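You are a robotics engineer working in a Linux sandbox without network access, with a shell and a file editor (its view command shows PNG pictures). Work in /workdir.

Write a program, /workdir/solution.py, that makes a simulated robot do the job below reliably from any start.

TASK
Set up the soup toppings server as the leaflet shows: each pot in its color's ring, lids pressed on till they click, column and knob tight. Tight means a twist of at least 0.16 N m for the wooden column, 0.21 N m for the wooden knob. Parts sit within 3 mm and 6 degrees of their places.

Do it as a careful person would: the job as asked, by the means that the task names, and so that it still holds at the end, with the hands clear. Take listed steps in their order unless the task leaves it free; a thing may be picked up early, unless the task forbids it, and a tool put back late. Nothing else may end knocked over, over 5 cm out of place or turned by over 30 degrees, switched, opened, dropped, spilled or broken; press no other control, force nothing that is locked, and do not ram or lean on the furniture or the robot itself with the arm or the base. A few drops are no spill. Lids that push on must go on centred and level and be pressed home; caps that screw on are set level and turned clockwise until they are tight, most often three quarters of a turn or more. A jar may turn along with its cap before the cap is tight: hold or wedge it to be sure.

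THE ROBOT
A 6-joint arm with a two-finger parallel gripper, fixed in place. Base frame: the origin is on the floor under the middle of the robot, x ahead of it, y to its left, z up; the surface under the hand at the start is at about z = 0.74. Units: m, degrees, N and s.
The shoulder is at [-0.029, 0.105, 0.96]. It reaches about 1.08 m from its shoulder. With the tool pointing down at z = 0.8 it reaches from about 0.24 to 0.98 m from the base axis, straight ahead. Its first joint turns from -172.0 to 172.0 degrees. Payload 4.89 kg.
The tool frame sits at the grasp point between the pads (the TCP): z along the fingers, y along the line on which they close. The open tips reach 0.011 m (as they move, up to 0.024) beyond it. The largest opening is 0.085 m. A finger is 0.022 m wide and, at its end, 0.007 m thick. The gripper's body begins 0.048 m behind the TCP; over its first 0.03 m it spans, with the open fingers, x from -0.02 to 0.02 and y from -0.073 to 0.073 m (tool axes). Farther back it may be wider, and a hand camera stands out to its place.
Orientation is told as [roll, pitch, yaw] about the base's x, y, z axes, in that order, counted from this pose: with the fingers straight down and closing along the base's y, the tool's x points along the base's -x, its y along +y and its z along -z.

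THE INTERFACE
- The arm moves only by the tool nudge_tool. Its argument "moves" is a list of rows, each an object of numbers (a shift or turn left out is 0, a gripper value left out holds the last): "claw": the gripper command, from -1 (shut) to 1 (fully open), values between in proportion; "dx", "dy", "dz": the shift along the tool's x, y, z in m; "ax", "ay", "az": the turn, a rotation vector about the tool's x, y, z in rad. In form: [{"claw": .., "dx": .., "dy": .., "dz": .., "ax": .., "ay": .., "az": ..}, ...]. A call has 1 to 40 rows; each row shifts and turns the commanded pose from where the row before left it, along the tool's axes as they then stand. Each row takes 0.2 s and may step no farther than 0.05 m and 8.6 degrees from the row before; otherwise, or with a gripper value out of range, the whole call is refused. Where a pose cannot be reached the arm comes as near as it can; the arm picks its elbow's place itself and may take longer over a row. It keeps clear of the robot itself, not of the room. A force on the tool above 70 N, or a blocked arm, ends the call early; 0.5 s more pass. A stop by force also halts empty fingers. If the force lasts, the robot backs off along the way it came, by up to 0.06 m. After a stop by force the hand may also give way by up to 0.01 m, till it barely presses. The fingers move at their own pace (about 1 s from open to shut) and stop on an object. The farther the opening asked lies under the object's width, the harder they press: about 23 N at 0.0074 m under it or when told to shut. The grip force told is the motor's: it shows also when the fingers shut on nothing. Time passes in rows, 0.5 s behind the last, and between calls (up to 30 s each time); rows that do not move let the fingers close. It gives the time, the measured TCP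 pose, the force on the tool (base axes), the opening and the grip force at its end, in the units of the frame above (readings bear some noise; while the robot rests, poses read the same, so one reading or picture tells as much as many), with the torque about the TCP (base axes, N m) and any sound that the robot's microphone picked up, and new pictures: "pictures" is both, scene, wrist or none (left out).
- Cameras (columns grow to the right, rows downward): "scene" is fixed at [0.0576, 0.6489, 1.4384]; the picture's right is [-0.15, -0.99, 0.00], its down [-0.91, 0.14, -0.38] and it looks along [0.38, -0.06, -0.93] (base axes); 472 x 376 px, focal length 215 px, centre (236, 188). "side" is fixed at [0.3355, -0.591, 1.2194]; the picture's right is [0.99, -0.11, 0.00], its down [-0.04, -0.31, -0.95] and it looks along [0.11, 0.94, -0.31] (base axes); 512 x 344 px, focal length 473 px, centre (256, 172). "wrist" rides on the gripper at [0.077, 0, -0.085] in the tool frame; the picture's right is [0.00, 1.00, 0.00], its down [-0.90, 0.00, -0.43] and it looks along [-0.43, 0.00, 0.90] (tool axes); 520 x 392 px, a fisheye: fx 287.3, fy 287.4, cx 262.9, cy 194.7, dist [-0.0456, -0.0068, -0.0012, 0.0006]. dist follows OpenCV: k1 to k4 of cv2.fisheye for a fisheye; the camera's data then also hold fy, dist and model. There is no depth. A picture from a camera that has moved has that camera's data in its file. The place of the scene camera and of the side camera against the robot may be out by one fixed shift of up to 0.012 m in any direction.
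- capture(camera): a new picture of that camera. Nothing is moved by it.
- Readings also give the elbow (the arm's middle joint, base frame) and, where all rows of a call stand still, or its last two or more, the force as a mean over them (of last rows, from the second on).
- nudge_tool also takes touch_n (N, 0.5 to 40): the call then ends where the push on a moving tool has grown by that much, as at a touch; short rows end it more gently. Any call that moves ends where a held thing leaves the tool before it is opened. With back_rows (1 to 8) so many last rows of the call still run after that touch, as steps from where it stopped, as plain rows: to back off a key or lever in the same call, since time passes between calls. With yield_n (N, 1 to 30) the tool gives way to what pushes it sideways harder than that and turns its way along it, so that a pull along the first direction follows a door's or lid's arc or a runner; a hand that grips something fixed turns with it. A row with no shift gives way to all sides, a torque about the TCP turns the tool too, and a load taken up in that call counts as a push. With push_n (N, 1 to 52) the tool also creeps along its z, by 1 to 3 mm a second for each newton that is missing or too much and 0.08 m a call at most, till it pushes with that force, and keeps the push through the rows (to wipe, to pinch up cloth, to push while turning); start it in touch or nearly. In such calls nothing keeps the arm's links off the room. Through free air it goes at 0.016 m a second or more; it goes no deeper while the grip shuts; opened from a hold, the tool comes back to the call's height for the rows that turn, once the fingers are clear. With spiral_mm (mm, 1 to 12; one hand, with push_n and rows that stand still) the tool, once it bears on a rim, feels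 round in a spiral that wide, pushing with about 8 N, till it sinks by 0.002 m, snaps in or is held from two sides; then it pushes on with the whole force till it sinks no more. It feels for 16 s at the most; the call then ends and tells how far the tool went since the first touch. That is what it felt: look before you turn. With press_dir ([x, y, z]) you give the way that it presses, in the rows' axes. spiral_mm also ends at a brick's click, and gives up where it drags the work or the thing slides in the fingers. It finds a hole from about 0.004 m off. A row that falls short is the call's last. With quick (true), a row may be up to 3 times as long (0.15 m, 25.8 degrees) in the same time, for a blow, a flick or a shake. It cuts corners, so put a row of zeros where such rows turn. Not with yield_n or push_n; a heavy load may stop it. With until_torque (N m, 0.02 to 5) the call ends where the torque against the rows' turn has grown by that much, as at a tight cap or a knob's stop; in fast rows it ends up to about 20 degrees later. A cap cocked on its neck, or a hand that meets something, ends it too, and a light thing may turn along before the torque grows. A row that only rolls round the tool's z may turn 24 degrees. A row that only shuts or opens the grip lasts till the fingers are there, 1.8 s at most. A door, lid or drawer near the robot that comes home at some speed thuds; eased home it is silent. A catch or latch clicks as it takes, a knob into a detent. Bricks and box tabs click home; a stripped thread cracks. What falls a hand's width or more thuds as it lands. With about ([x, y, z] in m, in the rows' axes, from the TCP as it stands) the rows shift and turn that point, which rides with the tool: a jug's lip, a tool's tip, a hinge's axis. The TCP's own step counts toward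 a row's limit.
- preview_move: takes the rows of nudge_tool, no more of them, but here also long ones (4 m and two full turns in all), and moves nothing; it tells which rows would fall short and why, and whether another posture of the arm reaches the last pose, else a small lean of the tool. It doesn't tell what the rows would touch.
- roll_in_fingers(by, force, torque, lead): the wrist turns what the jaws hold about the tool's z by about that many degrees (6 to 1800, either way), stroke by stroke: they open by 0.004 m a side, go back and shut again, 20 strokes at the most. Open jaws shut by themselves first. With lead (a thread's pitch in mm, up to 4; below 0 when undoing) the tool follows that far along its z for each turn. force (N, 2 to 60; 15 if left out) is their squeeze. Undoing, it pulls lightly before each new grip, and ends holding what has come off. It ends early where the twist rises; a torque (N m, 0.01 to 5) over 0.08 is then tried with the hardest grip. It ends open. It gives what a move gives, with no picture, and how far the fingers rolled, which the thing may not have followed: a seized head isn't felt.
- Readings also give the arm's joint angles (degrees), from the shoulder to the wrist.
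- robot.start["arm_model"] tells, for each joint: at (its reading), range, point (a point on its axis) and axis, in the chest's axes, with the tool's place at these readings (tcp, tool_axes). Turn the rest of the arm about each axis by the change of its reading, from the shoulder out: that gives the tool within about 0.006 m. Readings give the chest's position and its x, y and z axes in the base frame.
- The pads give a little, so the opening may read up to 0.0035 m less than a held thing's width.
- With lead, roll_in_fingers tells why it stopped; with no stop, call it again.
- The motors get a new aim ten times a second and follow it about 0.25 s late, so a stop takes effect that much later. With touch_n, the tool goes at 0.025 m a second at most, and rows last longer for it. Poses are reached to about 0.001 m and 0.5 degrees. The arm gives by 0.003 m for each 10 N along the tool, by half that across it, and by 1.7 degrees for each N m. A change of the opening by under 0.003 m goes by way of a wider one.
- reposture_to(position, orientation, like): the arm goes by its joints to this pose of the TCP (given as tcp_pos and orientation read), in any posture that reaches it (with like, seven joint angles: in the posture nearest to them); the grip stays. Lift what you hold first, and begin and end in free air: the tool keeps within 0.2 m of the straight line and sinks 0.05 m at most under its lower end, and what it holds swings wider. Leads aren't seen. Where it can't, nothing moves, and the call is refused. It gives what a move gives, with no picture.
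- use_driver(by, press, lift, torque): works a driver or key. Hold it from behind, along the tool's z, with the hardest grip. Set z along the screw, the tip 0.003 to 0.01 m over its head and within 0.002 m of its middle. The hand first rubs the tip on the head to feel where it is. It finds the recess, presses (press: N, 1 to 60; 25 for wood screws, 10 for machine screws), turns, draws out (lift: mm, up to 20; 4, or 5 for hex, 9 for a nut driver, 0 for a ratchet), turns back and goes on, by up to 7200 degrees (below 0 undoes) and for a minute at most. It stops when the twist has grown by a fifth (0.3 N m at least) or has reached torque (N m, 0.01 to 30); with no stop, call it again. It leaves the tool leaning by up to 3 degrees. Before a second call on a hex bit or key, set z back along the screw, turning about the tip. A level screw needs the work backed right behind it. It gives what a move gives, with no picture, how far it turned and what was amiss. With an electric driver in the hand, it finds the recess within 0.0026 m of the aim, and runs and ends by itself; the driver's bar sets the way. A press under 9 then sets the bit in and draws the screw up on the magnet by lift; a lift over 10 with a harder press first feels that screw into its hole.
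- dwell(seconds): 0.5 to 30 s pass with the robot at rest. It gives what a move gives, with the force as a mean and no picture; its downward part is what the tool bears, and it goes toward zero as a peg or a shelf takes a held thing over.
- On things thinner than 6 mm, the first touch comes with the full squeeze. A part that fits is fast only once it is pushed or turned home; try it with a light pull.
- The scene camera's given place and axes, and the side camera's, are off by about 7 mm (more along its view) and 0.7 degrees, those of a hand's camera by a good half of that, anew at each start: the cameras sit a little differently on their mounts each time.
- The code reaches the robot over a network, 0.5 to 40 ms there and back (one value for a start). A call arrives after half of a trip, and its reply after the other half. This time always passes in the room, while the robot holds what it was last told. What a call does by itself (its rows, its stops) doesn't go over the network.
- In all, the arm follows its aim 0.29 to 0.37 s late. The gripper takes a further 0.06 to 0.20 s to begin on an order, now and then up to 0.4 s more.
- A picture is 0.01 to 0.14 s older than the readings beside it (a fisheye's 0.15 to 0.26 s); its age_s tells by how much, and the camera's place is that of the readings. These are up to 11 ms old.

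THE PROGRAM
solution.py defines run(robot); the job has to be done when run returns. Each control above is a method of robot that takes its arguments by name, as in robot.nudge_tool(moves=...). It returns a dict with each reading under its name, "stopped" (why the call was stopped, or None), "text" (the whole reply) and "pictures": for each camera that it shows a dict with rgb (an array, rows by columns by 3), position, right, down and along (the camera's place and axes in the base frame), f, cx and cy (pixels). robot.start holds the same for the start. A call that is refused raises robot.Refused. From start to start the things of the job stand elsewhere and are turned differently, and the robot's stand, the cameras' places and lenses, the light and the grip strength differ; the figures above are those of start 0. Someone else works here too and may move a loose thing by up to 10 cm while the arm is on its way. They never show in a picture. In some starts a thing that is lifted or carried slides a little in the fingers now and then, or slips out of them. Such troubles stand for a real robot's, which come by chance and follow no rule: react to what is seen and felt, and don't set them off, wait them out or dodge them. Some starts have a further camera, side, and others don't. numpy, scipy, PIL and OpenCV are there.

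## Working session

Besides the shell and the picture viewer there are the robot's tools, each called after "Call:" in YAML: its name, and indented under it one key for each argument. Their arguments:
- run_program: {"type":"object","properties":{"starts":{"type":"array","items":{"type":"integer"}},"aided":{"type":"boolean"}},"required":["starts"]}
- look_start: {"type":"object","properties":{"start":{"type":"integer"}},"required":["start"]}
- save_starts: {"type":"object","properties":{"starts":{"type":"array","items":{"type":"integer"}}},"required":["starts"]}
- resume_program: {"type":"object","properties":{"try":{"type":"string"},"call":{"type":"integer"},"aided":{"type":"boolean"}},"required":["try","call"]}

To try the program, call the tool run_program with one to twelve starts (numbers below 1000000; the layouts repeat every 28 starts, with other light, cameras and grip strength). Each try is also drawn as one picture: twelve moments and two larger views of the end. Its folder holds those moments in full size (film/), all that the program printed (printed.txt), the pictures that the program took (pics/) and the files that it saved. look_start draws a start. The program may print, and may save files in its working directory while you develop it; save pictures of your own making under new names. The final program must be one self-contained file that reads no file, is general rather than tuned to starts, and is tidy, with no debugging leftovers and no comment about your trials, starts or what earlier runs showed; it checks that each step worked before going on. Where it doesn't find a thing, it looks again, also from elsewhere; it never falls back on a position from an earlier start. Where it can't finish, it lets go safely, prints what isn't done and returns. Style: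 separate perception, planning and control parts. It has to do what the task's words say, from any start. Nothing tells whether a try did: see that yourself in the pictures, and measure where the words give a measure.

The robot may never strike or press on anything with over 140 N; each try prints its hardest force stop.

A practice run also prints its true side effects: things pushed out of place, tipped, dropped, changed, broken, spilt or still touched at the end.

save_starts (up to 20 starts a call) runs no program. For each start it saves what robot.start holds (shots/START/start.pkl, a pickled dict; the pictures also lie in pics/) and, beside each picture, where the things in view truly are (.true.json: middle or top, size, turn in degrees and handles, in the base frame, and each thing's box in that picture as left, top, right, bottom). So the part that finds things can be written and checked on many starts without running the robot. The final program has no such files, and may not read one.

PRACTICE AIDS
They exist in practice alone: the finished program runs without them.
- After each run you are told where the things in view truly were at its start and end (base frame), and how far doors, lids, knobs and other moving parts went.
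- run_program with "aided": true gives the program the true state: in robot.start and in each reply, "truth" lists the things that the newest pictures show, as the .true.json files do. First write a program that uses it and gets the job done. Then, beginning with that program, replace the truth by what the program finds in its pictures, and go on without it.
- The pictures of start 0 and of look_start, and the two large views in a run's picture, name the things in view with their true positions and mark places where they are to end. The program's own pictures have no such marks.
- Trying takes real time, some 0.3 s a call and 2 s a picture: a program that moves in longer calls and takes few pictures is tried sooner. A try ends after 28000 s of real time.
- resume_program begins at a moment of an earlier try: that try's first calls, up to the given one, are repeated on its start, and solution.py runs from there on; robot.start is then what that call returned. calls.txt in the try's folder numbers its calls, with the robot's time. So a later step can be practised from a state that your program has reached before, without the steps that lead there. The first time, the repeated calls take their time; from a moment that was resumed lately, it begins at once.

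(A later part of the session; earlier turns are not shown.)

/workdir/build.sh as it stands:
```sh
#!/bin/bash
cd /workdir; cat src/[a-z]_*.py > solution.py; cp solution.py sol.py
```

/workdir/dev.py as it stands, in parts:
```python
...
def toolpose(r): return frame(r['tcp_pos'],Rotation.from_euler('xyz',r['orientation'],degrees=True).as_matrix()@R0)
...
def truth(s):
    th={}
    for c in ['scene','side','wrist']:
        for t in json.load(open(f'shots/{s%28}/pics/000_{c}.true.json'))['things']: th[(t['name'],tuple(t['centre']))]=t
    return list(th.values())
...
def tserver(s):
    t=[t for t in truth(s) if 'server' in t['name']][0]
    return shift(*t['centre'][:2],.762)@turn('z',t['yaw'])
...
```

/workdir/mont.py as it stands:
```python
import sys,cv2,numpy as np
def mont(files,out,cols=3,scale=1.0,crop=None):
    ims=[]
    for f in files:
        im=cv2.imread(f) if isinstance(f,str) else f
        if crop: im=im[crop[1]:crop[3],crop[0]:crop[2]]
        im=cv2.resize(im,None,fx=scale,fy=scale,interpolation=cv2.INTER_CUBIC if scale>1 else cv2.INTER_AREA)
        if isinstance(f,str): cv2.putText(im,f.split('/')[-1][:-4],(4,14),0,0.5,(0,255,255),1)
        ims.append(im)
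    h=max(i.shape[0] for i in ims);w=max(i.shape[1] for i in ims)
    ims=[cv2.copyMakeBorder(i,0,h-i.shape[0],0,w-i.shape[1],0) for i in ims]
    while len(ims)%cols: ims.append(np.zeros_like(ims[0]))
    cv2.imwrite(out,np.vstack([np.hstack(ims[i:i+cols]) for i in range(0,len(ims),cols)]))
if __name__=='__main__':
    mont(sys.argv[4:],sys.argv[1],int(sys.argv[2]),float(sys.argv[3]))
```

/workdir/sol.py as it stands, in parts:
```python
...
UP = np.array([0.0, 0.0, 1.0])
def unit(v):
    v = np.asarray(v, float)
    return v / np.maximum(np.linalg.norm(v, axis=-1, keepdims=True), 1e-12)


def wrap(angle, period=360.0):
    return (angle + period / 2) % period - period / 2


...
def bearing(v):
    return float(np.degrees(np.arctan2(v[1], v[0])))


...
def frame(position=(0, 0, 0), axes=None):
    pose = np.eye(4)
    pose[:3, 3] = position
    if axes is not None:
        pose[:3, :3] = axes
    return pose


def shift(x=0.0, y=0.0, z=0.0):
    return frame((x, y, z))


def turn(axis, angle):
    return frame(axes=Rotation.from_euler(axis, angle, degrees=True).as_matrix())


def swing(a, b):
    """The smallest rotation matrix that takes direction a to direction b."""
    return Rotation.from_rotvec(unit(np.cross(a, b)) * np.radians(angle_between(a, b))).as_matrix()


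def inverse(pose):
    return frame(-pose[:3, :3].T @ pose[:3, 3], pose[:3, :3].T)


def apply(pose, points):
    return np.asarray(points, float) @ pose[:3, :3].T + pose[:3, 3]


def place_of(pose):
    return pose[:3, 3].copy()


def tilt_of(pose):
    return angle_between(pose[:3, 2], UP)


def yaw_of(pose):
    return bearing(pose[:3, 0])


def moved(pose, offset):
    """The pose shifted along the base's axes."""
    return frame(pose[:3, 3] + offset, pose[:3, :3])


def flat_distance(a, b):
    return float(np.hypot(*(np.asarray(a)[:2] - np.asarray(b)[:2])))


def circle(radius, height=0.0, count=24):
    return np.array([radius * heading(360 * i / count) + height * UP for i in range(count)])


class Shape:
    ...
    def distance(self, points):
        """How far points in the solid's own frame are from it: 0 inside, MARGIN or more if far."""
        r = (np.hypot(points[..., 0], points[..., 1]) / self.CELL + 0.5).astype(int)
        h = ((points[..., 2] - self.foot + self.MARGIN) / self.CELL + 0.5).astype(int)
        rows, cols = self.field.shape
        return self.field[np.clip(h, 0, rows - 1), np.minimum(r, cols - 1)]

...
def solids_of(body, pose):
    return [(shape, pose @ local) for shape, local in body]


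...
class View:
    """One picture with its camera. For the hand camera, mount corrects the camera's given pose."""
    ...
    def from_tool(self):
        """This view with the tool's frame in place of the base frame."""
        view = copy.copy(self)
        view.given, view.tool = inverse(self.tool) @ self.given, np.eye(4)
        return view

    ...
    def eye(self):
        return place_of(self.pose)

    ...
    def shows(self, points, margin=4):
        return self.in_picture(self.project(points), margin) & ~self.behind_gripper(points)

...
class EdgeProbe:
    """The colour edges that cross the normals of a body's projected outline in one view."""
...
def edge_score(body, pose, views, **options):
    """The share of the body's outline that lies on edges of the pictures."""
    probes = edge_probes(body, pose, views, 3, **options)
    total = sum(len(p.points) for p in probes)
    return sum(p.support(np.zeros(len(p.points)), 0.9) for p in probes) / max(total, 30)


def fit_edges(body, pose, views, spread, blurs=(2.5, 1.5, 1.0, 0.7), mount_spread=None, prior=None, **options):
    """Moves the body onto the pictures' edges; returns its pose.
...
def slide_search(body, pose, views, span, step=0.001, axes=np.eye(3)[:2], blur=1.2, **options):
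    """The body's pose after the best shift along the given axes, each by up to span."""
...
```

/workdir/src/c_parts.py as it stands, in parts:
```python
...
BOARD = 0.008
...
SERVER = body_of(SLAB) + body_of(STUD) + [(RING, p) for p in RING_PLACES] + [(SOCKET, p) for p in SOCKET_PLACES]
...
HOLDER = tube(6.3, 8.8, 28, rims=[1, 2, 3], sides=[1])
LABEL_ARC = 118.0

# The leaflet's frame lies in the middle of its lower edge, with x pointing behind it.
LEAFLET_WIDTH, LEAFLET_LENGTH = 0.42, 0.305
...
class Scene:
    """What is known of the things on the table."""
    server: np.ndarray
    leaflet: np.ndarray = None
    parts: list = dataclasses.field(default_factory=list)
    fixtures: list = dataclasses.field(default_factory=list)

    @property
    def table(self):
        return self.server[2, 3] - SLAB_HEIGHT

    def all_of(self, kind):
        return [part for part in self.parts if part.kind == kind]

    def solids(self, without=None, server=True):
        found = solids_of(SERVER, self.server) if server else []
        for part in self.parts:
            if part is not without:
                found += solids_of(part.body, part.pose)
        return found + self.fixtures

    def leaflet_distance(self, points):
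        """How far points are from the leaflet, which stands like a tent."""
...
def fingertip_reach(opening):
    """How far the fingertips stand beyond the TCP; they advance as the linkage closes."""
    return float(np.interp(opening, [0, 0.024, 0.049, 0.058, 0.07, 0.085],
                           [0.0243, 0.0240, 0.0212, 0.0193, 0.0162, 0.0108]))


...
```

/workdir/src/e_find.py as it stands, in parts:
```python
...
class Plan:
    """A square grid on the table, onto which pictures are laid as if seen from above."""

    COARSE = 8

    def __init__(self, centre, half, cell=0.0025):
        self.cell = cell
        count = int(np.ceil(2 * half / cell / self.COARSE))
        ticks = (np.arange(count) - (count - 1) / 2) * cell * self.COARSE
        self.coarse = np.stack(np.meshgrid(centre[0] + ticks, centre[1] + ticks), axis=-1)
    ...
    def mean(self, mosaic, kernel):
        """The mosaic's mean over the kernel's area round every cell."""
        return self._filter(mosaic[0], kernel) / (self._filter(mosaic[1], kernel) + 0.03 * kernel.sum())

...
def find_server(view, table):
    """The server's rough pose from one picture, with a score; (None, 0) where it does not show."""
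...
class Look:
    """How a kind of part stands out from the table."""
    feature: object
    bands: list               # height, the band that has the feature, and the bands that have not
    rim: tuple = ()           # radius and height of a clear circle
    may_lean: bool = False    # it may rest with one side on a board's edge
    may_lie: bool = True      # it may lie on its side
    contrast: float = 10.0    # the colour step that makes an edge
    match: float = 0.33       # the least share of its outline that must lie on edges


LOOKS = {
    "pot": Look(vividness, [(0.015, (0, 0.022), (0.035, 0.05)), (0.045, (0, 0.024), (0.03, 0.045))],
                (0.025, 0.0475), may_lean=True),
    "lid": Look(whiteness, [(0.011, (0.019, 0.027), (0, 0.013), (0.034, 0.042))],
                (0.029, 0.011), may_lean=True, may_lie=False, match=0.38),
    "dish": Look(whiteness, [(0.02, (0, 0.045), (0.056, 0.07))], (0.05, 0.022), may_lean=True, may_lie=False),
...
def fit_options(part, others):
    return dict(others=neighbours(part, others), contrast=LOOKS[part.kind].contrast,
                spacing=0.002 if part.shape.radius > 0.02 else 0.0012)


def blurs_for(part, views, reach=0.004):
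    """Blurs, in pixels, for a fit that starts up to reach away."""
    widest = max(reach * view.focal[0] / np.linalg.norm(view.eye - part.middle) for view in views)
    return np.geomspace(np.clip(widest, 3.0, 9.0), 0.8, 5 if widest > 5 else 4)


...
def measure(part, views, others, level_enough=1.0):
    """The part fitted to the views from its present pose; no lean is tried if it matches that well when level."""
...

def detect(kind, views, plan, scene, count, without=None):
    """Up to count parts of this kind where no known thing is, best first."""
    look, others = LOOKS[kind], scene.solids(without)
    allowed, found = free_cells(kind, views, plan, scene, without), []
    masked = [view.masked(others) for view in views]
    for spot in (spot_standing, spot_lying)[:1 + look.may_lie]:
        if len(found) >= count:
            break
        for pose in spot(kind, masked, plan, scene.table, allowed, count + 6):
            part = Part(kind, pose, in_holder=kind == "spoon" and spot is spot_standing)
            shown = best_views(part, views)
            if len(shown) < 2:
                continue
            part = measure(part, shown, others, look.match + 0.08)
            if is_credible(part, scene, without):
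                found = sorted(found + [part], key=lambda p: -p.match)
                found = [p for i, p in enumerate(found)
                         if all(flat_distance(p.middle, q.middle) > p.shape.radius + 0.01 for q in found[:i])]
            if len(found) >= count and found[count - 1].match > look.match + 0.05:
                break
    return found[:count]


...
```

View /workdir/v/a.png

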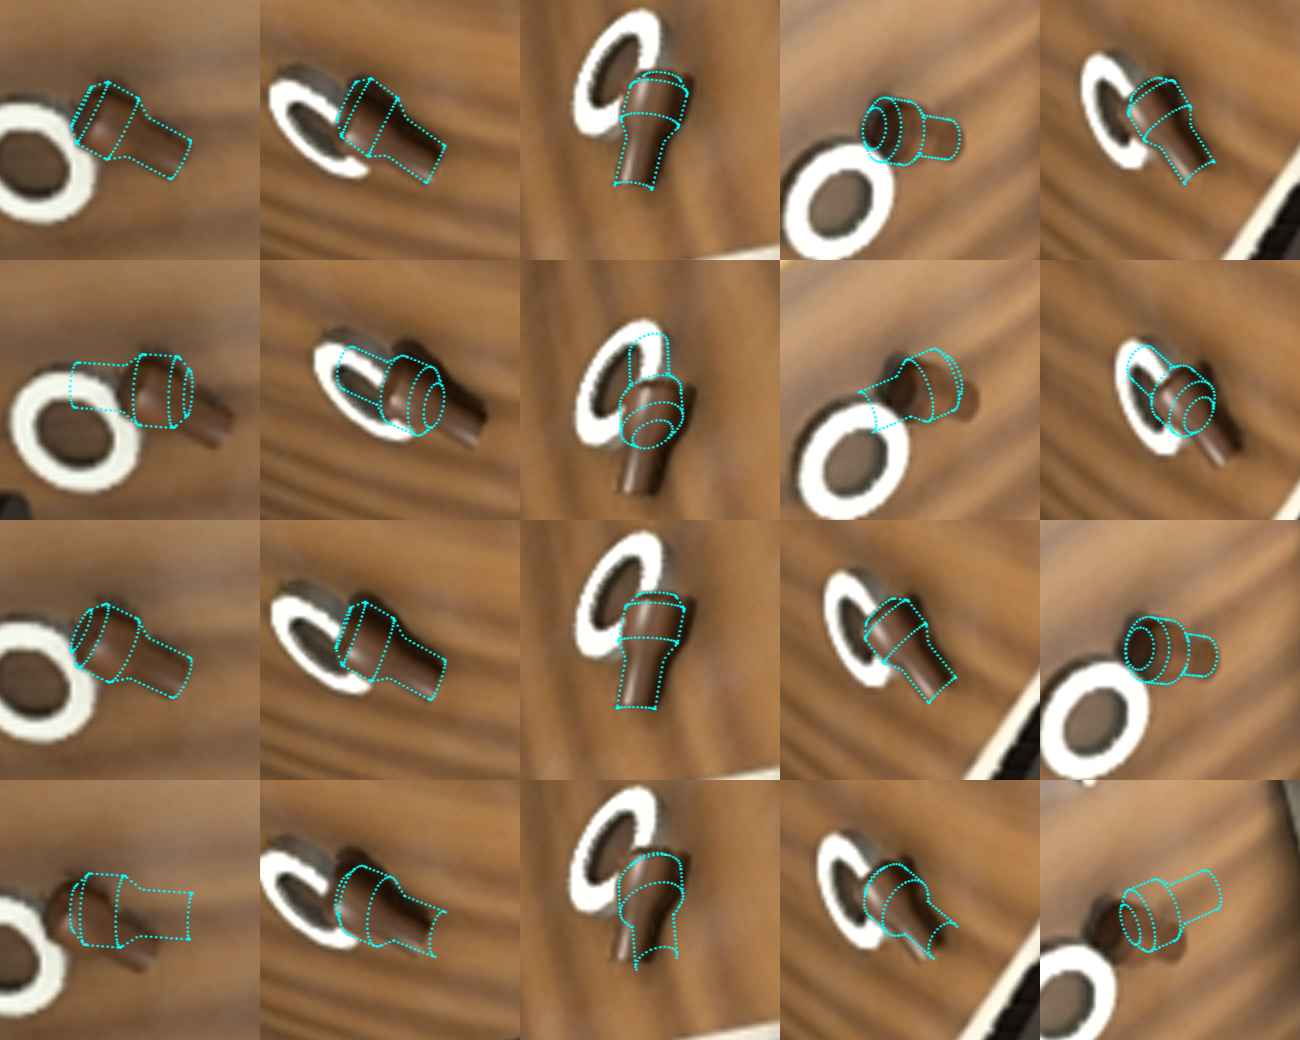

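```bash
cd /workdir && python3 - <<'E'
p='src/e_find.py';s=open(p).read()
s=s.replace('''def detect(kind, views, plan, scene, count, without=None):
    """Up to count parts of this kind where no known thing is, best first."""''','''def detect(kind, views, plan, scene, count, without=None, fallen=False):
    """Up to count parts of this kind where no known thing is, best first; if fallen, they may lie on their side."""''')
s=s.replace('[:1 + look.may_lie]','[:1 + fallen]')
s=s.replace('''    may_lie: bool = True      # it may lie on its side
''','').replace(', may_lie=False','')
s+='''

def read_bowl(part, views):
    """The spoon's pose turned so that its bowl spreads along its x."""
    ring = circle(1.0, count=20)
    outline, tangents = ring @ BOWL_AXES + BOWL_HEIGHT * UP, unit(np.cross(UP, ring) @ BOWL_AXES)

    def support(pose):
        points, total = apply(pose, outline), 0.0
        for view in views:
            if view.shows(points).all():
                probe = EdgeProbe(view, points, tangents @ pose[:3, :3].T, 4, 10.0)
                total += probe.support(np.zeros(len(points)), 1.5)
        return total

    poses = [part.pose @ turn("z", yaw) for yaw in range(0, 180, 3)]
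    scores = np.array([support(pose) for pose in poses])
    return poses[np.argmax(sum(np.roll(scores, k) for k in range(-3, 4)))]


def match_of(part, views, others):
    return edge_score(part.body, part.pose, views, **fit_options(part, others))


def examine(part, views, scene):
    """The part as close views show it, at or near its known place; None if the last view does not show it there."""
    others = scene.solids(part)
    options = fit_options(part, others)
    pose = slide_search(part.body, part.pose, views, 0.012, step=0.0015, blur=2.0, **options)
    earlier = part.views[:3] if flat_distance(place_of(pose), place_of(part.pose)) < 0.004 else []
    seen = measure(dataclasses.replace(part, pose=pose), views + earlier, others)
    for level in (scene.table, scene.table + BOARD):
        if tilt_of(seen.pose) < 1 and abs(seen.lowest - level) < 0.003:
            rested = moved(seen.pose, (level - seen.lowest) * UP)
            seen.pose = fit_edges(part.body, rested, views, (0.002, 0.002, 0, 0, 0, 0), (2.0, 1.2, 0.8), **options)
    seen.match = match_of(seen, views[-1:], others)
    return seen if seen.match > 0.85 * LOOKS[part.kind].match else None


def measure_hold(part, hold, view):
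    """The held part's pose in the tool frame, allowing for a slide in the fingers, and how well it matches."""
    views, options = [view.from_tool()], fit_options(part, [])
    pinch = shift(z=fingertip_reach(view.opening) - 0.008)

    def fit(start, blurs):
        pose = fit_edges(part.body, start, views, (0.003, 0.0006, 0.003, 1.5, 5, 0), blurs, **options)
        return pose, edge_score(part.body, pose, views, **options)

    best = fit(hold, (4, 2.5, 1.5, 1.0, 0.8))
    least = best[1] + 0.04
    for pivot in (0, -10, 10, -20, 20):
        start = pinch @ turn("y", pivot) @ inverse(pinch) @ hold
        start = slide_search(part.body, start, views, 0.012, axes=np.eye(3)[::2], blur=2.5, **options)
        pose, match = fit(start, (3, 1.8, 1.0, 0.8))
        if match > max(least, best[1]):
            best = pose, match
    return best


def measure_seated(part, seat, views, others):
    """The part's pose as the views show it at its seat, and how well it matches."""
    seated = dataclasses.replace(part, pose=seat)
    pose = fit_edges(part.body, seat, views, (0.002, 0.002, 0.0015, 2, 2, 0), blurs_for(seated, views, 0.003),
                     **fit_options(seated, others))
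    return pose, match_of(dataclasses.replace(part, pose=pose), views, others)
'''
open(p,'w').write(s)
p='src/c_parts.py';s=open(p).read()
s=s.replace('''LABEL_ARC = 118.0
''','''LABEL_ARC = 118.0
BOWL_HEIGHT, BOWL_AXES = 0.0995, np.array([(0.0115, 0, 0), (0, 0, 0.0155), (0, 0, 0)])
''')
s=s.replace('''    fixtures: list = dataclasses.field(default_factory=list)
''','''    fixtures: list = dataclasses.field(default_factory=list)
    clearings: list = dataclasses.field(default_factory=list)
''')
s=s.replace('''    def solids(self, without=None, server=True):
        found = solids_of(SERVER, self.server) if server else []''','''    def loose(self, kind):
        return [part for part in self.all_of(kind) if not part.placed]

    def move_server(self, pose):
        for part in self.parts:
            if part.placed:
                part.pose = pose @ inverse(self.server) @ part.pose
        self.server = pose

    def solids(self, without=None):
        found = solids_of(SERVER, self.server)''')
open(p,'w').write(s)
E
cat > src/g_kinematics.py <<'E'


# ======================================================================================
# Planning: reach
# ======================================================================================

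POINTING_DOWN = frame(axes=np.diag([-1.0, 1.0, -1.0]))


def tool_pose(position, yaw, pitch=0.0, roll=0.0):
    """A tool pose that points down, then leans about its own y (pitch) and x (roll).

    With pitch 0 the hand camera stands behind the TCP and looks along the yaw.
    """
    return frame(position) @ turn("z", yaw) @ POINTING_DOWN @ turn("y", pitch) @ turn("x", roll)


class Kinematics:
    """The arm's build, taken from the robot's own model. The methods take one pose or an array of them."""

    def __init__(self, start):
        model = start["arm_model"]
        chest = frame(start["chest position"], np.array(start["chest axes"]).T)
        points, axes = apply(chest, model["point"]), np.array(model["axis"]) @ chest[:3, :3].T
        across = axes[1]
        self.origin = np.r_[points[0, :2], points[1, 2]]
        self.length = sum(np.linalg.norm(np.cross(points[b] - points[a], across)) for a, b in ((1, 3), (3, 4)))
        self.offset = (points[5] - self.origin) @ across
        self.side = (points[5] - points[4]) @ across
        self.link = abs((points[6] - points[5]) @ axes[5])
        self.hand = (apply(chest, model["tcp"]) - points[5]) @ axes[6]
        self.roll_limit = min(np.abs(model["range"][6])) - 8

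    def wrist(self, poses):
        """The wrist's three joints, from the hand back to the forearm."""
        z = poses[..., :3, 2]
        centre = poses[..., :3, 3] - self.hand * z
        x, y, _ = np.moveaxis(centre - self.origin, -1, 0)
        pan = np.arctan2(y, x) - np.arcsin(self.offset / np.maximum(np.hypot(x, y), abs(self.offset)))
        across = np.stack([-np.sin(pan), np.cos(pan), 0 * pan], axis=-1)
        middle = centre - self.link * unit(np.cross(z, across))
        return centre, middle, middle - self.side * across

    def roll(self, poses):
        """The last joint's angle."""
        centre, middle, _ = self.wrist(poses)
        x, y = (np.sum(poses[..., :3, i] * (centre - middle), axis=-1) for i in (0, 1))
        return np.degrees(np.arctan2(y, -x))

    def spare(self, poses):
        """How far the arm is from being stretched out or folded."""
        span = np.sqrt(np.sum((self.wrist(poses)[2] - self.origin) ** 2, axis=-1) - (self.offset - self.side) ** 2)
        return np.minimum(self.length - span, span - 0.2)

    def reaches(self, poses, spare=0.012):
        return (self.spare(poses) >= spare) & (np.abs(self.roll(poses)) <= self.roll_limit)

    def drawn_in(self, pose, by=0.0):
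        """The pose drawn toward the robot by so much, and farther till it is within reach; the roll stays."""
        inward = unit((self.origin - place_of(pose)) * (1, 1, 0))
        poses = (moved(pose, (by + extra) * inward) for extra in np.arange(0, 0.3, 0.01))
        near = next((p for p in poses if self.spare(p) >= 0.012), pose)
        return near @ turn("z", wrap(self.roll(pose) - self.roll(near)))

    def line(self, a, b, step, twist):
        """The poses from a to b in even steps, with the wrist rolling the way that its joint allows."""
        span, rolls = place_of(b) - place_of(a), (self.roll(a), self.roll(b))
        lean = Rotation.from_matrix(swing(a[:3, 2], b[:3, 2])).as_rotvec()
        count = int(np.ceil(max(np.linalg.norm(span) / step, 1)))
        count = max(count, int(np.hypot(rolls[1] - rolls[0], np.degrees(np.linalg.norm(lean))) / twist))
        while True:
            shares = np.linspace(0, 1, count + 1)[:, None]
            poses = np.tile(a, (count + 1, 1, 1))
            poses[:, :3, 3] += shares * span
            poses[:, :3, :3] = Rotation.from_rotvec(shares * lean).as_matrix() @ a[:3, :3]
            missing = np.radians(np.linspace(*rolls, count + 1) - self.roll(poses))
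            poses[:, :3, :3] = poses[:, :3, :3] @ Rotation.from_rotvec(missing[:, None] * UP).as_matrix()
            turns = Rotation.from_matrix(poses[:, :3, :3])
            if np.degrees((turns[:-1].inv() * turns[1:]).magnitude().max()) <= twist:
                return poses
            count += 1
E
cat > src/h_planner.py <<'E'


# ======================================================================================
# Planning: grips, view points and routes
# ======================================================================================

FULL_OPENING = 0.085
HAND_CAMERA = np.array([0.077, 0.0, -0.085])
CLEAR_SIGHT = unit([-0.30, 0.0, 0.95])      # the hand camera's line of sight that the fingers hide least
STANDOFF = 0.07                             # a grip is approached, and left, from this far along the tool
LIFT = 0.035                                # a part is first lifted straight up by this much
HOVER = 0.025                               # and is looked at this far over where it goes in
YAWS = np.arange(0, 360, 10)
TURNS = np.array([turn("z", yaw) for yaw in YAWS])


@dataclasses.dataclass
class Handling:
    """How a kind of part is held and set in its place."""
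    width: float          # between the pads
    tips: float           # the fingertips' height over the part's foot
    entry: float          # how far over its seat the part meets its ring, rim, stud or socket
    thread: float = 0.0   # how far over its seat its thread stops it
    tight: float = 0.0    # the twist (N m) at which it is tight
    spare: tuple = (0.014, 0.007)   # by how much the fingers may be wider than the part on their way to it

    @property
    def release(self):
        return self.width + 0.007


HANDLING = {
    "pot": Handling(0.050, 0.027, 0.010),
    "lid": Handling(0.0586, 0.0015, 0.0078),
    "column": Handling(0.024, 0.076, 0.010, thread=0.004, tight=0.16),
    "dish": Handling(0.005, 0.0105, 0.016, spare=(0.011,)),
    "knob": Handling(0.028, 0.025, 0.012, thread=0.007, tight=0.21),
    "spoon": Handling(0.009, 0.058, 0.028, spare=(0.023,)),
}


@dataclasses.dataclass
class Grip:
    tool: np.ndarray      # the tool's pose in the part's frame
    opening: float        # on the way to the part
    turn: np.ndarray      # how the part will be turned on its seat
    cost: float


def side_grip(kind, pitch=0.0):
    """The tool's pose in the part's frame with the pads on both sides of the part, leaning by pitch."""
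    handling = HANDLING[kind]
    # A leaning pad meets the part near its lower corner; on a spoon it must stay clear of the bowl.
    off_middle = 0.0 if kind == "spoon" else 0.007 * np.clip(pitch / 15, -1, 1)
    height = handling.tips + (0.004 * abs(np.sin(np.radians(pitch))) if off_middle else 0.0)
    return tool_pose(height * UP, 0, pitch) @ shift(off_middle, 0, -fingertip_reach(handling.width))


@functools.cache
def grips_of(kind):
    """All the tool poses in the part's frame that hold it, by style and yaw, and which of them may be used."""
    if kind == "dish":
        wall = shift(0, -0.038, HANDLING[kind].tips) @ POINTING_DOWN @ turn("x", -38)
        styles = [wall @ turn("z", flip) @ shift(z=-fingertip_reach(HANDLING[kind].width)) for flip in (0, 180)]
        return TURNS @ np.array(styles)[:, None], np.ones((2, len(YAWS)), bool)
    pitches = np.array([0, 8, -8, 16, -16, 24, -24, 32, -32, 40, -40, 50, -50])
    usable = (np.abs(pitches)[:, None] > 30) | (YAWS % 180 == 0) | (kind != "spoon")
    return TURNS @ np.array([side_grip(kind, pitch) for pitch in pitches])[:, None], usable


@functools.cache
def hand_spheres(opening):
    """Spheres (x, y, z, radius) in the tool frame that outline the hand."""
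    half, tip = opening / 2, fingertip_reach(opening)
    finger = [(x, half + y, tip - z, 0.0) for x in (-0.011, -0.004, 0.004, 0.011)
              for y, z in ((0, 0), (0.007, 0), (0.014, 0.007), (0.014, 0.017), (0.015, 0.027), (0, 0.013), (0, 0.026))]
    knuckle = np.array([0, half + 0.0165, tip - 0.042, 0.0135])
    top = np.array([0, 0.0495 + 0.07 * opening, -0.065 - 0.3 * opening, 0.0135])
    finger += list(np.linspace(knuckle, top, 6)) + [(0, 0.4 * half + 0.008, -0.048, 0.019), (0, 0.035, -0.08, 0.028)]
    body = [(0, 0, -0.075, 0.028), (0, 0, -0.115, 0.043), (0, 0, -0.155, 0.048), (0, 0, -0.2, 0.055),
            (0.082, 0, -0.098, 0.024), (0.055, 0, -0.117, 0.022), (-0.042, 0, -0.097, 0.02), (-0.042, 0, -0.115, 0.02)]
    return np.concatenate([finger, np.array(finger) * (1, -1, 1, 1), body])


def raised(poses, height):
    return shift(z=height) @ poses


class Planner:
    """Chooses tool poses and ways that the arm reaches and that keep clear of the scene."""

    MARGIN = 0.015
    OVER_LOOSE_THINGS = 0.045

    def __init__(self, kinematics, scene):
        self.kinematics, self.scene = kinematics, scene

    def clearance(self, poses, opening, part=None, hold=None, floor=0.0):
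        """For each pose, how near the hand comes to anything but the part; with hold, the part is in the hand."""
        poses = np.asarray(poses)
        spheres = hand_spheres(round(opening, 3))
        if hold is not None:
            spheres = np.r_[spheres, np.c_[apply(hold, part.shape.hull), np.zeros(len(part.shape.hull))]]
        points = spheres[:, :3] @ poses[:, :3, :3].transpose(0, 2, 1) + poses[:, None, :3, 3]
        radii = spheres[:, 3]
        height = (points[..., 2] - radii - np.where(radii > 0, BOARD, 0)).min(axis=1) - self.scene.table - floor
        # The table's height is known well, so the fingertips may come much nearer to it.
        gap = height if floor else height * 10
        gap = np.minimum(gap, (self.scene.leaflet_distance(points) - radii).min(axis=1))
        wrist = self.kinematics.wrist(poses)
        forearm = [wrist[2] + length * unit((self.kinematics.origin - wrist[2]) * (1, 1, 0)) for length in (0.08, 0.16)]
        gap = np.minimum(gap, self.scene.leaflet_distance(np.stack([*wrist, *forearm], axis=1)).min(axis=1) - 0.06)
        for shape, where in self.scene.solids(part):
            near = np.linalg.norm(poses[:, :3, 3] - place_of(where), axis=1) < 0.2 + shape.radius + shape.height
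            distances = shape.distance(apply(inverse(where), points[near])) - radii
            gap[near] = np.minimum(gap[near], distances.min(axis=1, initial=np.inf))
        return gap

    def is_free(self, pose, opening):
        return self.kinematics.reaches(pose) and self.clearance([pose], opening, floor=0.03)[0] > self.MARGIN

    def _costs(self, tools, usable, part, openings, rise):
        """The cost of each tool pose at the part, with the way along the tool and straight up by rise."""
        tools, costs = tools.reshape(-1, 4, 4), np.full(usable.size, np.inf)
        ways = np.array([tools @ shift(z=-back) for back in (0, 0.012, 0.03, STANDOFF)])
        lifts = np.array([raised(tools, height) for height in (0, rise / 2, rise)])
        chosen = usable.ravel() & self.kinematics.reaches(np.r_[ways, lifts]).all(axis=0)
        if chosen.any():
            gaps = [self.clearance(poses[:, chosen].reshape(-1, 4, 4), opening, part).reshape(len(poses), -1)
                    for poses, opening in zip((ways, lifts), openings)]
            gap = np.concatenate(gaps).min(axis=0)
            lean = np.degrees(np.arccos(np.clip(-tools[chosen, 2, 2], -1, 1)))
            costs[chosen] = np.where(gap > 0.001, 8 * np.clip(1 - gap / 0.011, 0, 1) ** 2 + (lean / 20) ** 2, np.inf)
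        return costs.reshape(usable.shape)

    def choose_grip(self, part, seat, present, shunned=(), on_server=True):
        """The best grip that takes the part from where it is to the seat; None if there is none.

        shunned are the places where a fingertip has met something.
        """
        handling = HANDLING[part.kind]
        tools, usable = grips_of(part.kind)
        to_screw = on_server and handling.tight > 0
        if to_screw:
            tools, usable = tools[:1], usable[:1]
        picks, places = part.pose @ tools, seat @ tools
        options = np.array([self._costs(picks, usable, part, (handling.width + spare, handling.width), LIFT) + 1.5 * i
                            for i, spare in enumerate(handling.spare)])
        pick = options.min(axis=0) + np.abs(self.kinematics.roll(picks) - self.kinematics.roll(present)) / 300
        if part.kind != "dish":
            pick += 12 * np.abs(picks[..., 2, 1])
        for direction in shunned:
            pick += 20 * (np.abs(picks[..., :3, 1] @ direction) > 0.85)
        place = self._costs(places, np.ones_like(usable), part, (handling.release, handling.width),
                            handling.entry + HOVER)
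        if to_screw:
            place += (self.kinematics.roll(places) + self.kinematics.roll_limit) / 100
        turned = YAWS[None, :] - YAWS[:, None]
        total = pick[:, :, None] + place[:, None, :]
        total += np.abs(self.kinematics.roll(picks)[:, :, None] - self.kinematics.roll(places)[:, None, :]) / 300
        if on_server and part.kind == "pot":
            total += 2.5 * (turned != 0)
        if on_server and part.kind == "spoon":
            total += 10 * (turned % 180 != 0)
        style, i, j = np.unravel_index(np.argmin(total), total.shape)
        if not np.isfinite(total[style, i, j]):
            return None
        opening = handling.width + handling.spare[np.argmin(options[:, style, i])]
        return Grip(tools[style, i], opening, turn("z", turned[i, j]), float(total[style, i, j]))

    def roll_room(self, part, tool, angle):
        """By how much of the angle the hand can roll round the part from this pose, with its fingers open."""
        steps = np.linspace(0, angle, int(abs(angle) / 5) + 2)
        poses = np.array([tool @ turn("z", step) for step in steps])
        fine = np.abs(self.kinematics.roll(tool) + steps) <= self.kinematics.roll_limit
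        fine &= self.clearance(poses, HANDLING[part.kind].release, part) > 0.002
        return float(steps[max(np.cumprod(fine).sum() - 1, 0)])

    def choose_stroke(self, part, angle):
        """An upright tool pose on the part from which the hand rolls by as much of the angle as it can."""
        tools = frame(place_of(part.pose)) @ TURNS @ side_grip(part.kind)
        tools = tools[self.kinematics.reaches(tools)]
        rooms = np.abs([self.roll_room(part, tool, angle) for tool in tools])
        gaps = self.clearance(tools, HANDLING[part.kind].release, part)
        return tools[np.argmax(rooms + 500 * np.minimum(gaps, 0.01))]

    def choose_clearing(self, part):
        """A free, level place within easy reach, where a part can be set down to be taken anew."""
        def room(pose):
            return min(flat_distance(place_of(pose), place_of(where)) - shape.radius
                       for shape, where in self.scene.solids(part))

        def merit(pose):
            return min(room(pose), 0.12) - 0.3 * abs(flat_distance(place_of(pose), self.kinematics.origin) - 0.58)

        return max((pose for pose in self.scene.clearings if room(pose) > 0.04), key=merit, default=None)

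    def viewpoint(self, point, yaw, distance, opening, pitch=0.0, roll=0.0):
        """A free tool pose from which the camera sees the point, as much like the wish as can be; or None."""
        changes = itertools.product((0, -15, 15, -30, 30, -50, 50), (0, -15, 15, -30), (0, 0.04, 0.08, 0.14))
        for aside, lean, farther in sorted(changes, key=lambda c: abs(c[0]) / 15 + abs(c[1]) / 10 + c[2] / 0.03):
            tool = tool_pose((0, 0, 0), yaw + aside, pitch + lean, roll)
            tool = moved(tool, point - apply(tool, HAND_CAMERA + (distance + farther) * CLEAR_SIGHT))
            if self.is_free(tool, opening):
                return tool
        return None

    def beside(self, tool, opening, present):
        """A free pose for a second look at what lies under the tool; or None."""
        poses = [tool @ shift(x, y, -back) for x, y in ((0, 0.07), (0, -0.07), (-0.05, 0), (0.06, 0))
                 for back in (0.04, 0.08)]
        poses[:4] = sorted(poses[:4], key=lambda pose: round(flat_distance(place_of(pose), place_of(present)), 1))
        return next((pose for pose in poses if self.is_free(pose, opening)), None)

    def route(self, start, goal, opening, part=None, hold=None):
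        """The corners of a clear way from start to goal, no higher than it must be; None if there is none."""
        kinematics = self.kinematics

        def least(a, b, floor=0.0):
            poses = kinematics.line(a, b, 0.012, 8.0)
            if (kinematics.spare(poses[1:-1]) < 0.004).any():
                return -np.inf
            return self.clearance(poses, opening, part, hold, floor).min()

        ends = np.minimum(self.clearance([start, goal], opening, part, hold), self.MARGIN) - 0.002
        if flat_distance(place_of(start), place_of(goal)) < 0.1 and least(start, goal) >= ends.min():
            return [goal]
        if least(start, goal, self.OVER_LOOSE_THINGS) >= 2 * self.MARGIN:
            return [goal]
        for height in max(start[2, 3], goal[2, 3]) + np.arange(0, 0.36, 0.02):
            first, last = (kinematics.drawn_in(raised(pose, height - pose[2, 3])) for pose in (start, goal))
            if least(start, first) < ends[0] or least(last, goal) < ends[1]:
                continue
            line = kinematics.line(first, last, 0.012, 8.0)
            for corners in ([first, last], [first, kinematics.drawn_in(line[len(line) // 2], 0.12), last]):
                if all(least(a, b, self.OVER_LOOSE_THINGS) >= self.MARGIN for a, b in zip(corners, corners[1:])):
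                    return corners + [goal]
        return None
E
cat > src/i_control.py <<'E'


# ======================================================================================
# Control
# ======================================================================================

class Trouble(Exception):
    """A step did not work."""


class Dropped(Trouble):
    """The held part has left the fingers."""


class Arm:
    """Moves the tool, and keeps the newest readings."""

    MAX_ROWS = 40

    def __init__(self, robot):
        self.robot = robot
        self.kinematics = Kinematics(robot.start)
        self.reading = robot.start
        self.mount = np.eye(4)
        self.sounds = ""

    @property
    def pose(self):
        axes = Rotation.from_euler("xyz", self.reading["orientation"], degrees=True).as_matrix()
        return frame(self.reading["tcp_pos"], axes) @ POINTING_DOWN

    @property
    def opening(self):
        return self.reading["gripper_width"]

    def call(self, name, **arguments):
        """Runs one control; returns why it was stopped, or None."""
        self.reading = getattr(self.robot, name)(**arguments)
        self.sounds += str(self.reading.get("heard") or "")
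        if "left the tool" in (self.reading["stopped"] or ""):
            raise Dropped("the part slipped out of the fingers")
        return self.reading["stopped"]

    def run_rows(self, rows, **options):
        for first in range(0, len(rows), self.MAX_ROWS):
            if self.call("nudge_tool", moves=rows[first:first + self.MAX_ROWS], **options):
                break
        return self.reading["stopped"]

    def move(self, *targets, step=0.045, twist=8.0, opening=None, rest=1, **options):
        """Goes from the measured pose through the targets, pausing at each."""
        rows = []
        for start, target in zip((self.pose, *targets), targets):
            poses = self.kinematics.line(start, target, step, twist)
            for change in np.linalg.inv(poses[:-1]) @ poses[1:]:
                values = np.r_[place_of(change), Rotation.from_matrix(change[:3, :3]).as_rotvec()]
                rows.append(dict(zip(("dx", "dy", "dz", "ax", "ay", "az"), map(float, values))))
            rows += [{} for _ in range(rest)]
        if opening is not None:
            rows[0]["claw"] = self.claw(opening)
        return self.run_rows(rows, **options)

    def slide(self, offset, step=0.002, **options):
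        """Shifts the tool along the base's axes, on top of whatever it presses with."""
        count = int(np.ceil(np.linalg.norm(offset) / step + 1e-9))
        row = dict(zip(("dx", "dy", "dz"), map(float, self.pose[:3, :3].T @ offset / count)))
        return self.run_rows([dict(row) for _ in range(count)], **options)

    def settle(self, target, point=(0, 0, 0), within=0.0004, **options):
        """Goes to the target, and corrects till a point of the tool stands over its place."""
        stopped = self.move(target, step=0.01, **options)
        for _ in range(6):
            error = apply(target, point) - apply(self.pose, point)
            if stopped or (np.hypot(*error[:2]) < within and abs(error[2]) < 0.001):
                break
            stopped = self.slide(0.6 * error, **options)
        return stopped

    def roll(self, angle, pace=23.0, **options):
        """Rolls the tool about its z, by up to pace degrees a row; a positive angle screws in."""
        count = int(np.ceil(abs(angle) / pace + 1e-9))
        return self.run_rows([{"az": float(np.radians(angle / count))} for _ in range(count)], **options)

    @staticmethod
    def claw(opening):
        return float(np.clip(2 * opening / FULL_OPENING - 1, -1, 1))

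    def set_opening(self, opening):
        self.run_rows([{"claw": self.claw(opening)}])
        return self.opening

    def force(self):
        """The mean force on the tool at rest."""
        self.call("dwell", seconds=0.8)
        return np.array(self.reading.get("mean force", self.reading["force"]), float)

    def twist(self, count):
        """The mean of so many readings of the torque against screwing in, the newest reading first."""
        values = [self.reading["ft_torque"][2]]
        while len(values) < count:
            self.call("dwell", seconds=0.5)
            values.append(self.reading["ft_torque"][2])
        return float(np.mean(values))

    def view(self):
        """The hand camera's picture, once the arm has come to rest."""
        self.run_rows([{}], pictures="wrist")
        return View(self.reading["pictures"]["wrist"], self.pose, self.opening, self.mount)
E
./build.sh; python3 - <<'E'
from dev import *
for s in range(28):
    st=pickle.load(open(f'shots/{s}/start.pkl','rb'));S=tserver(s);T=truth(s)
    p,sc=find_server(View(st['pictures']['scene']),.74)
    sp=[t for t in T if 'spoon' in t['name']];k=Kinematics(st)
    print(s,round(sc,2),round(flat_distance(place_of(p),place_of(S))*1000),round(wrap(yaw_of(p)-yaw_of(S))),[t['yaw'] for t in sp],round(bearing(np.subtract(sp[-1]['centre'],sp[0]['centre']))),round(float(k.roll(toolpose(st))),1),st['joint angles'][6],end=' | ')
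print(k.length,k.offset,k.side,k.link,k.hand)
E
```

```text
0 0.2 9 0 [-45.0, -45.0, -45.0] -45 40.3 40.2 | 1 0.06 21 1 [-45.0, -45.0, -45.0] -45 5.0 4.9 | 2 0.25 15 0 [-45.0, -45.0, -45.0] -45 5.0 5.0 | 3 0.18 12 0 [-45.0, -45.0, -45.0] -45 -0.6 -0.6 | 4 0.06 13 0 [-45.0, -45.0, -45.0] -45 8.0 8.0 | 5 0.15 13 -1 [-45.0, -45.0, -45.0] -45 -4.1 -4.0 | 6 0.07 9 -1 [-45.0, -45.0, -45.0] -45 30.0 30.0 | 7 0.02 17 -1 [-45.0, -45.0, -45.0] -45 38.1 38.1 | 8 0.05 13 0 [-45.0, -45.0, -45.0] -45 -0.7 -0.7 | 9 0.03 303 164 [-45.0, -45.0, -45.0] -45 42.8 42.8 | 10 0.24 13 0 [-45.0, -45.0, -45.0] -45 15.0 15.1 | 11 0.19 7 -1 [-45.0, -45.0, -45.0] -45 7.3 7.3 | 12 0.33 21 0 [-45.0, -45.0, -45.0] -45 62.3 62.3 | 13 0.09 16 1 [-45.0, -45.0, -45.0] -45 -6.2 -6.2 | 14 0.02 13 -1 [-45.0, -45.0, -45.0] -45 17.4 17.4 | 15 0.0 10 8 [-45.0, -45.0, -45.0] -45 -18.6 -18.6 | 16 0.06 29 2 [-43.0, -43.0, -43.0] -43 45.5 45.5 | 17 0.2 14 0 [-45.0, -45.0, -45.0] -45 38.4 38.3 | 18 0.02 11 0 [-45.0, -45.0, -45.0] -45 62.7 62.7 | 19 0.12 15 1 [-90.0, -90.0, -90.0] -90 14.1 14.1 | 20 0.01 10 0 [-45.0, -45.0, -45.0] -45 -8.4 -8.4 | 21 0.21 10 0 [-45.0, -45.0, -45.0] -45 13.8 13.7 | 22 0.06 11 0 [-45.0, -45.0, -45.0] -45 51.9 51.8 | 23 0.12 11 0 [-45.0, -45.0, -45.0] -45 35.4 35.3 | 24 0.33 3 -1 [-45.0, -45.0, -45.0] -45 18.6 18.7 | 25 0.02 20 0 [-45.0, -45.0, -45.0] -45 68.9 68.9 | 26 0.01 12 -8 [-45.0, -45.0, -45.0] -45 67.6 67.5 | 27 0.1 15 1 [-45.0, -45.0, -45.0] -45 -21.6 -21.7 | 0.8169566070487382 0.13406411999999998 0.12703624 0.10001413999999997 0.242039
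```

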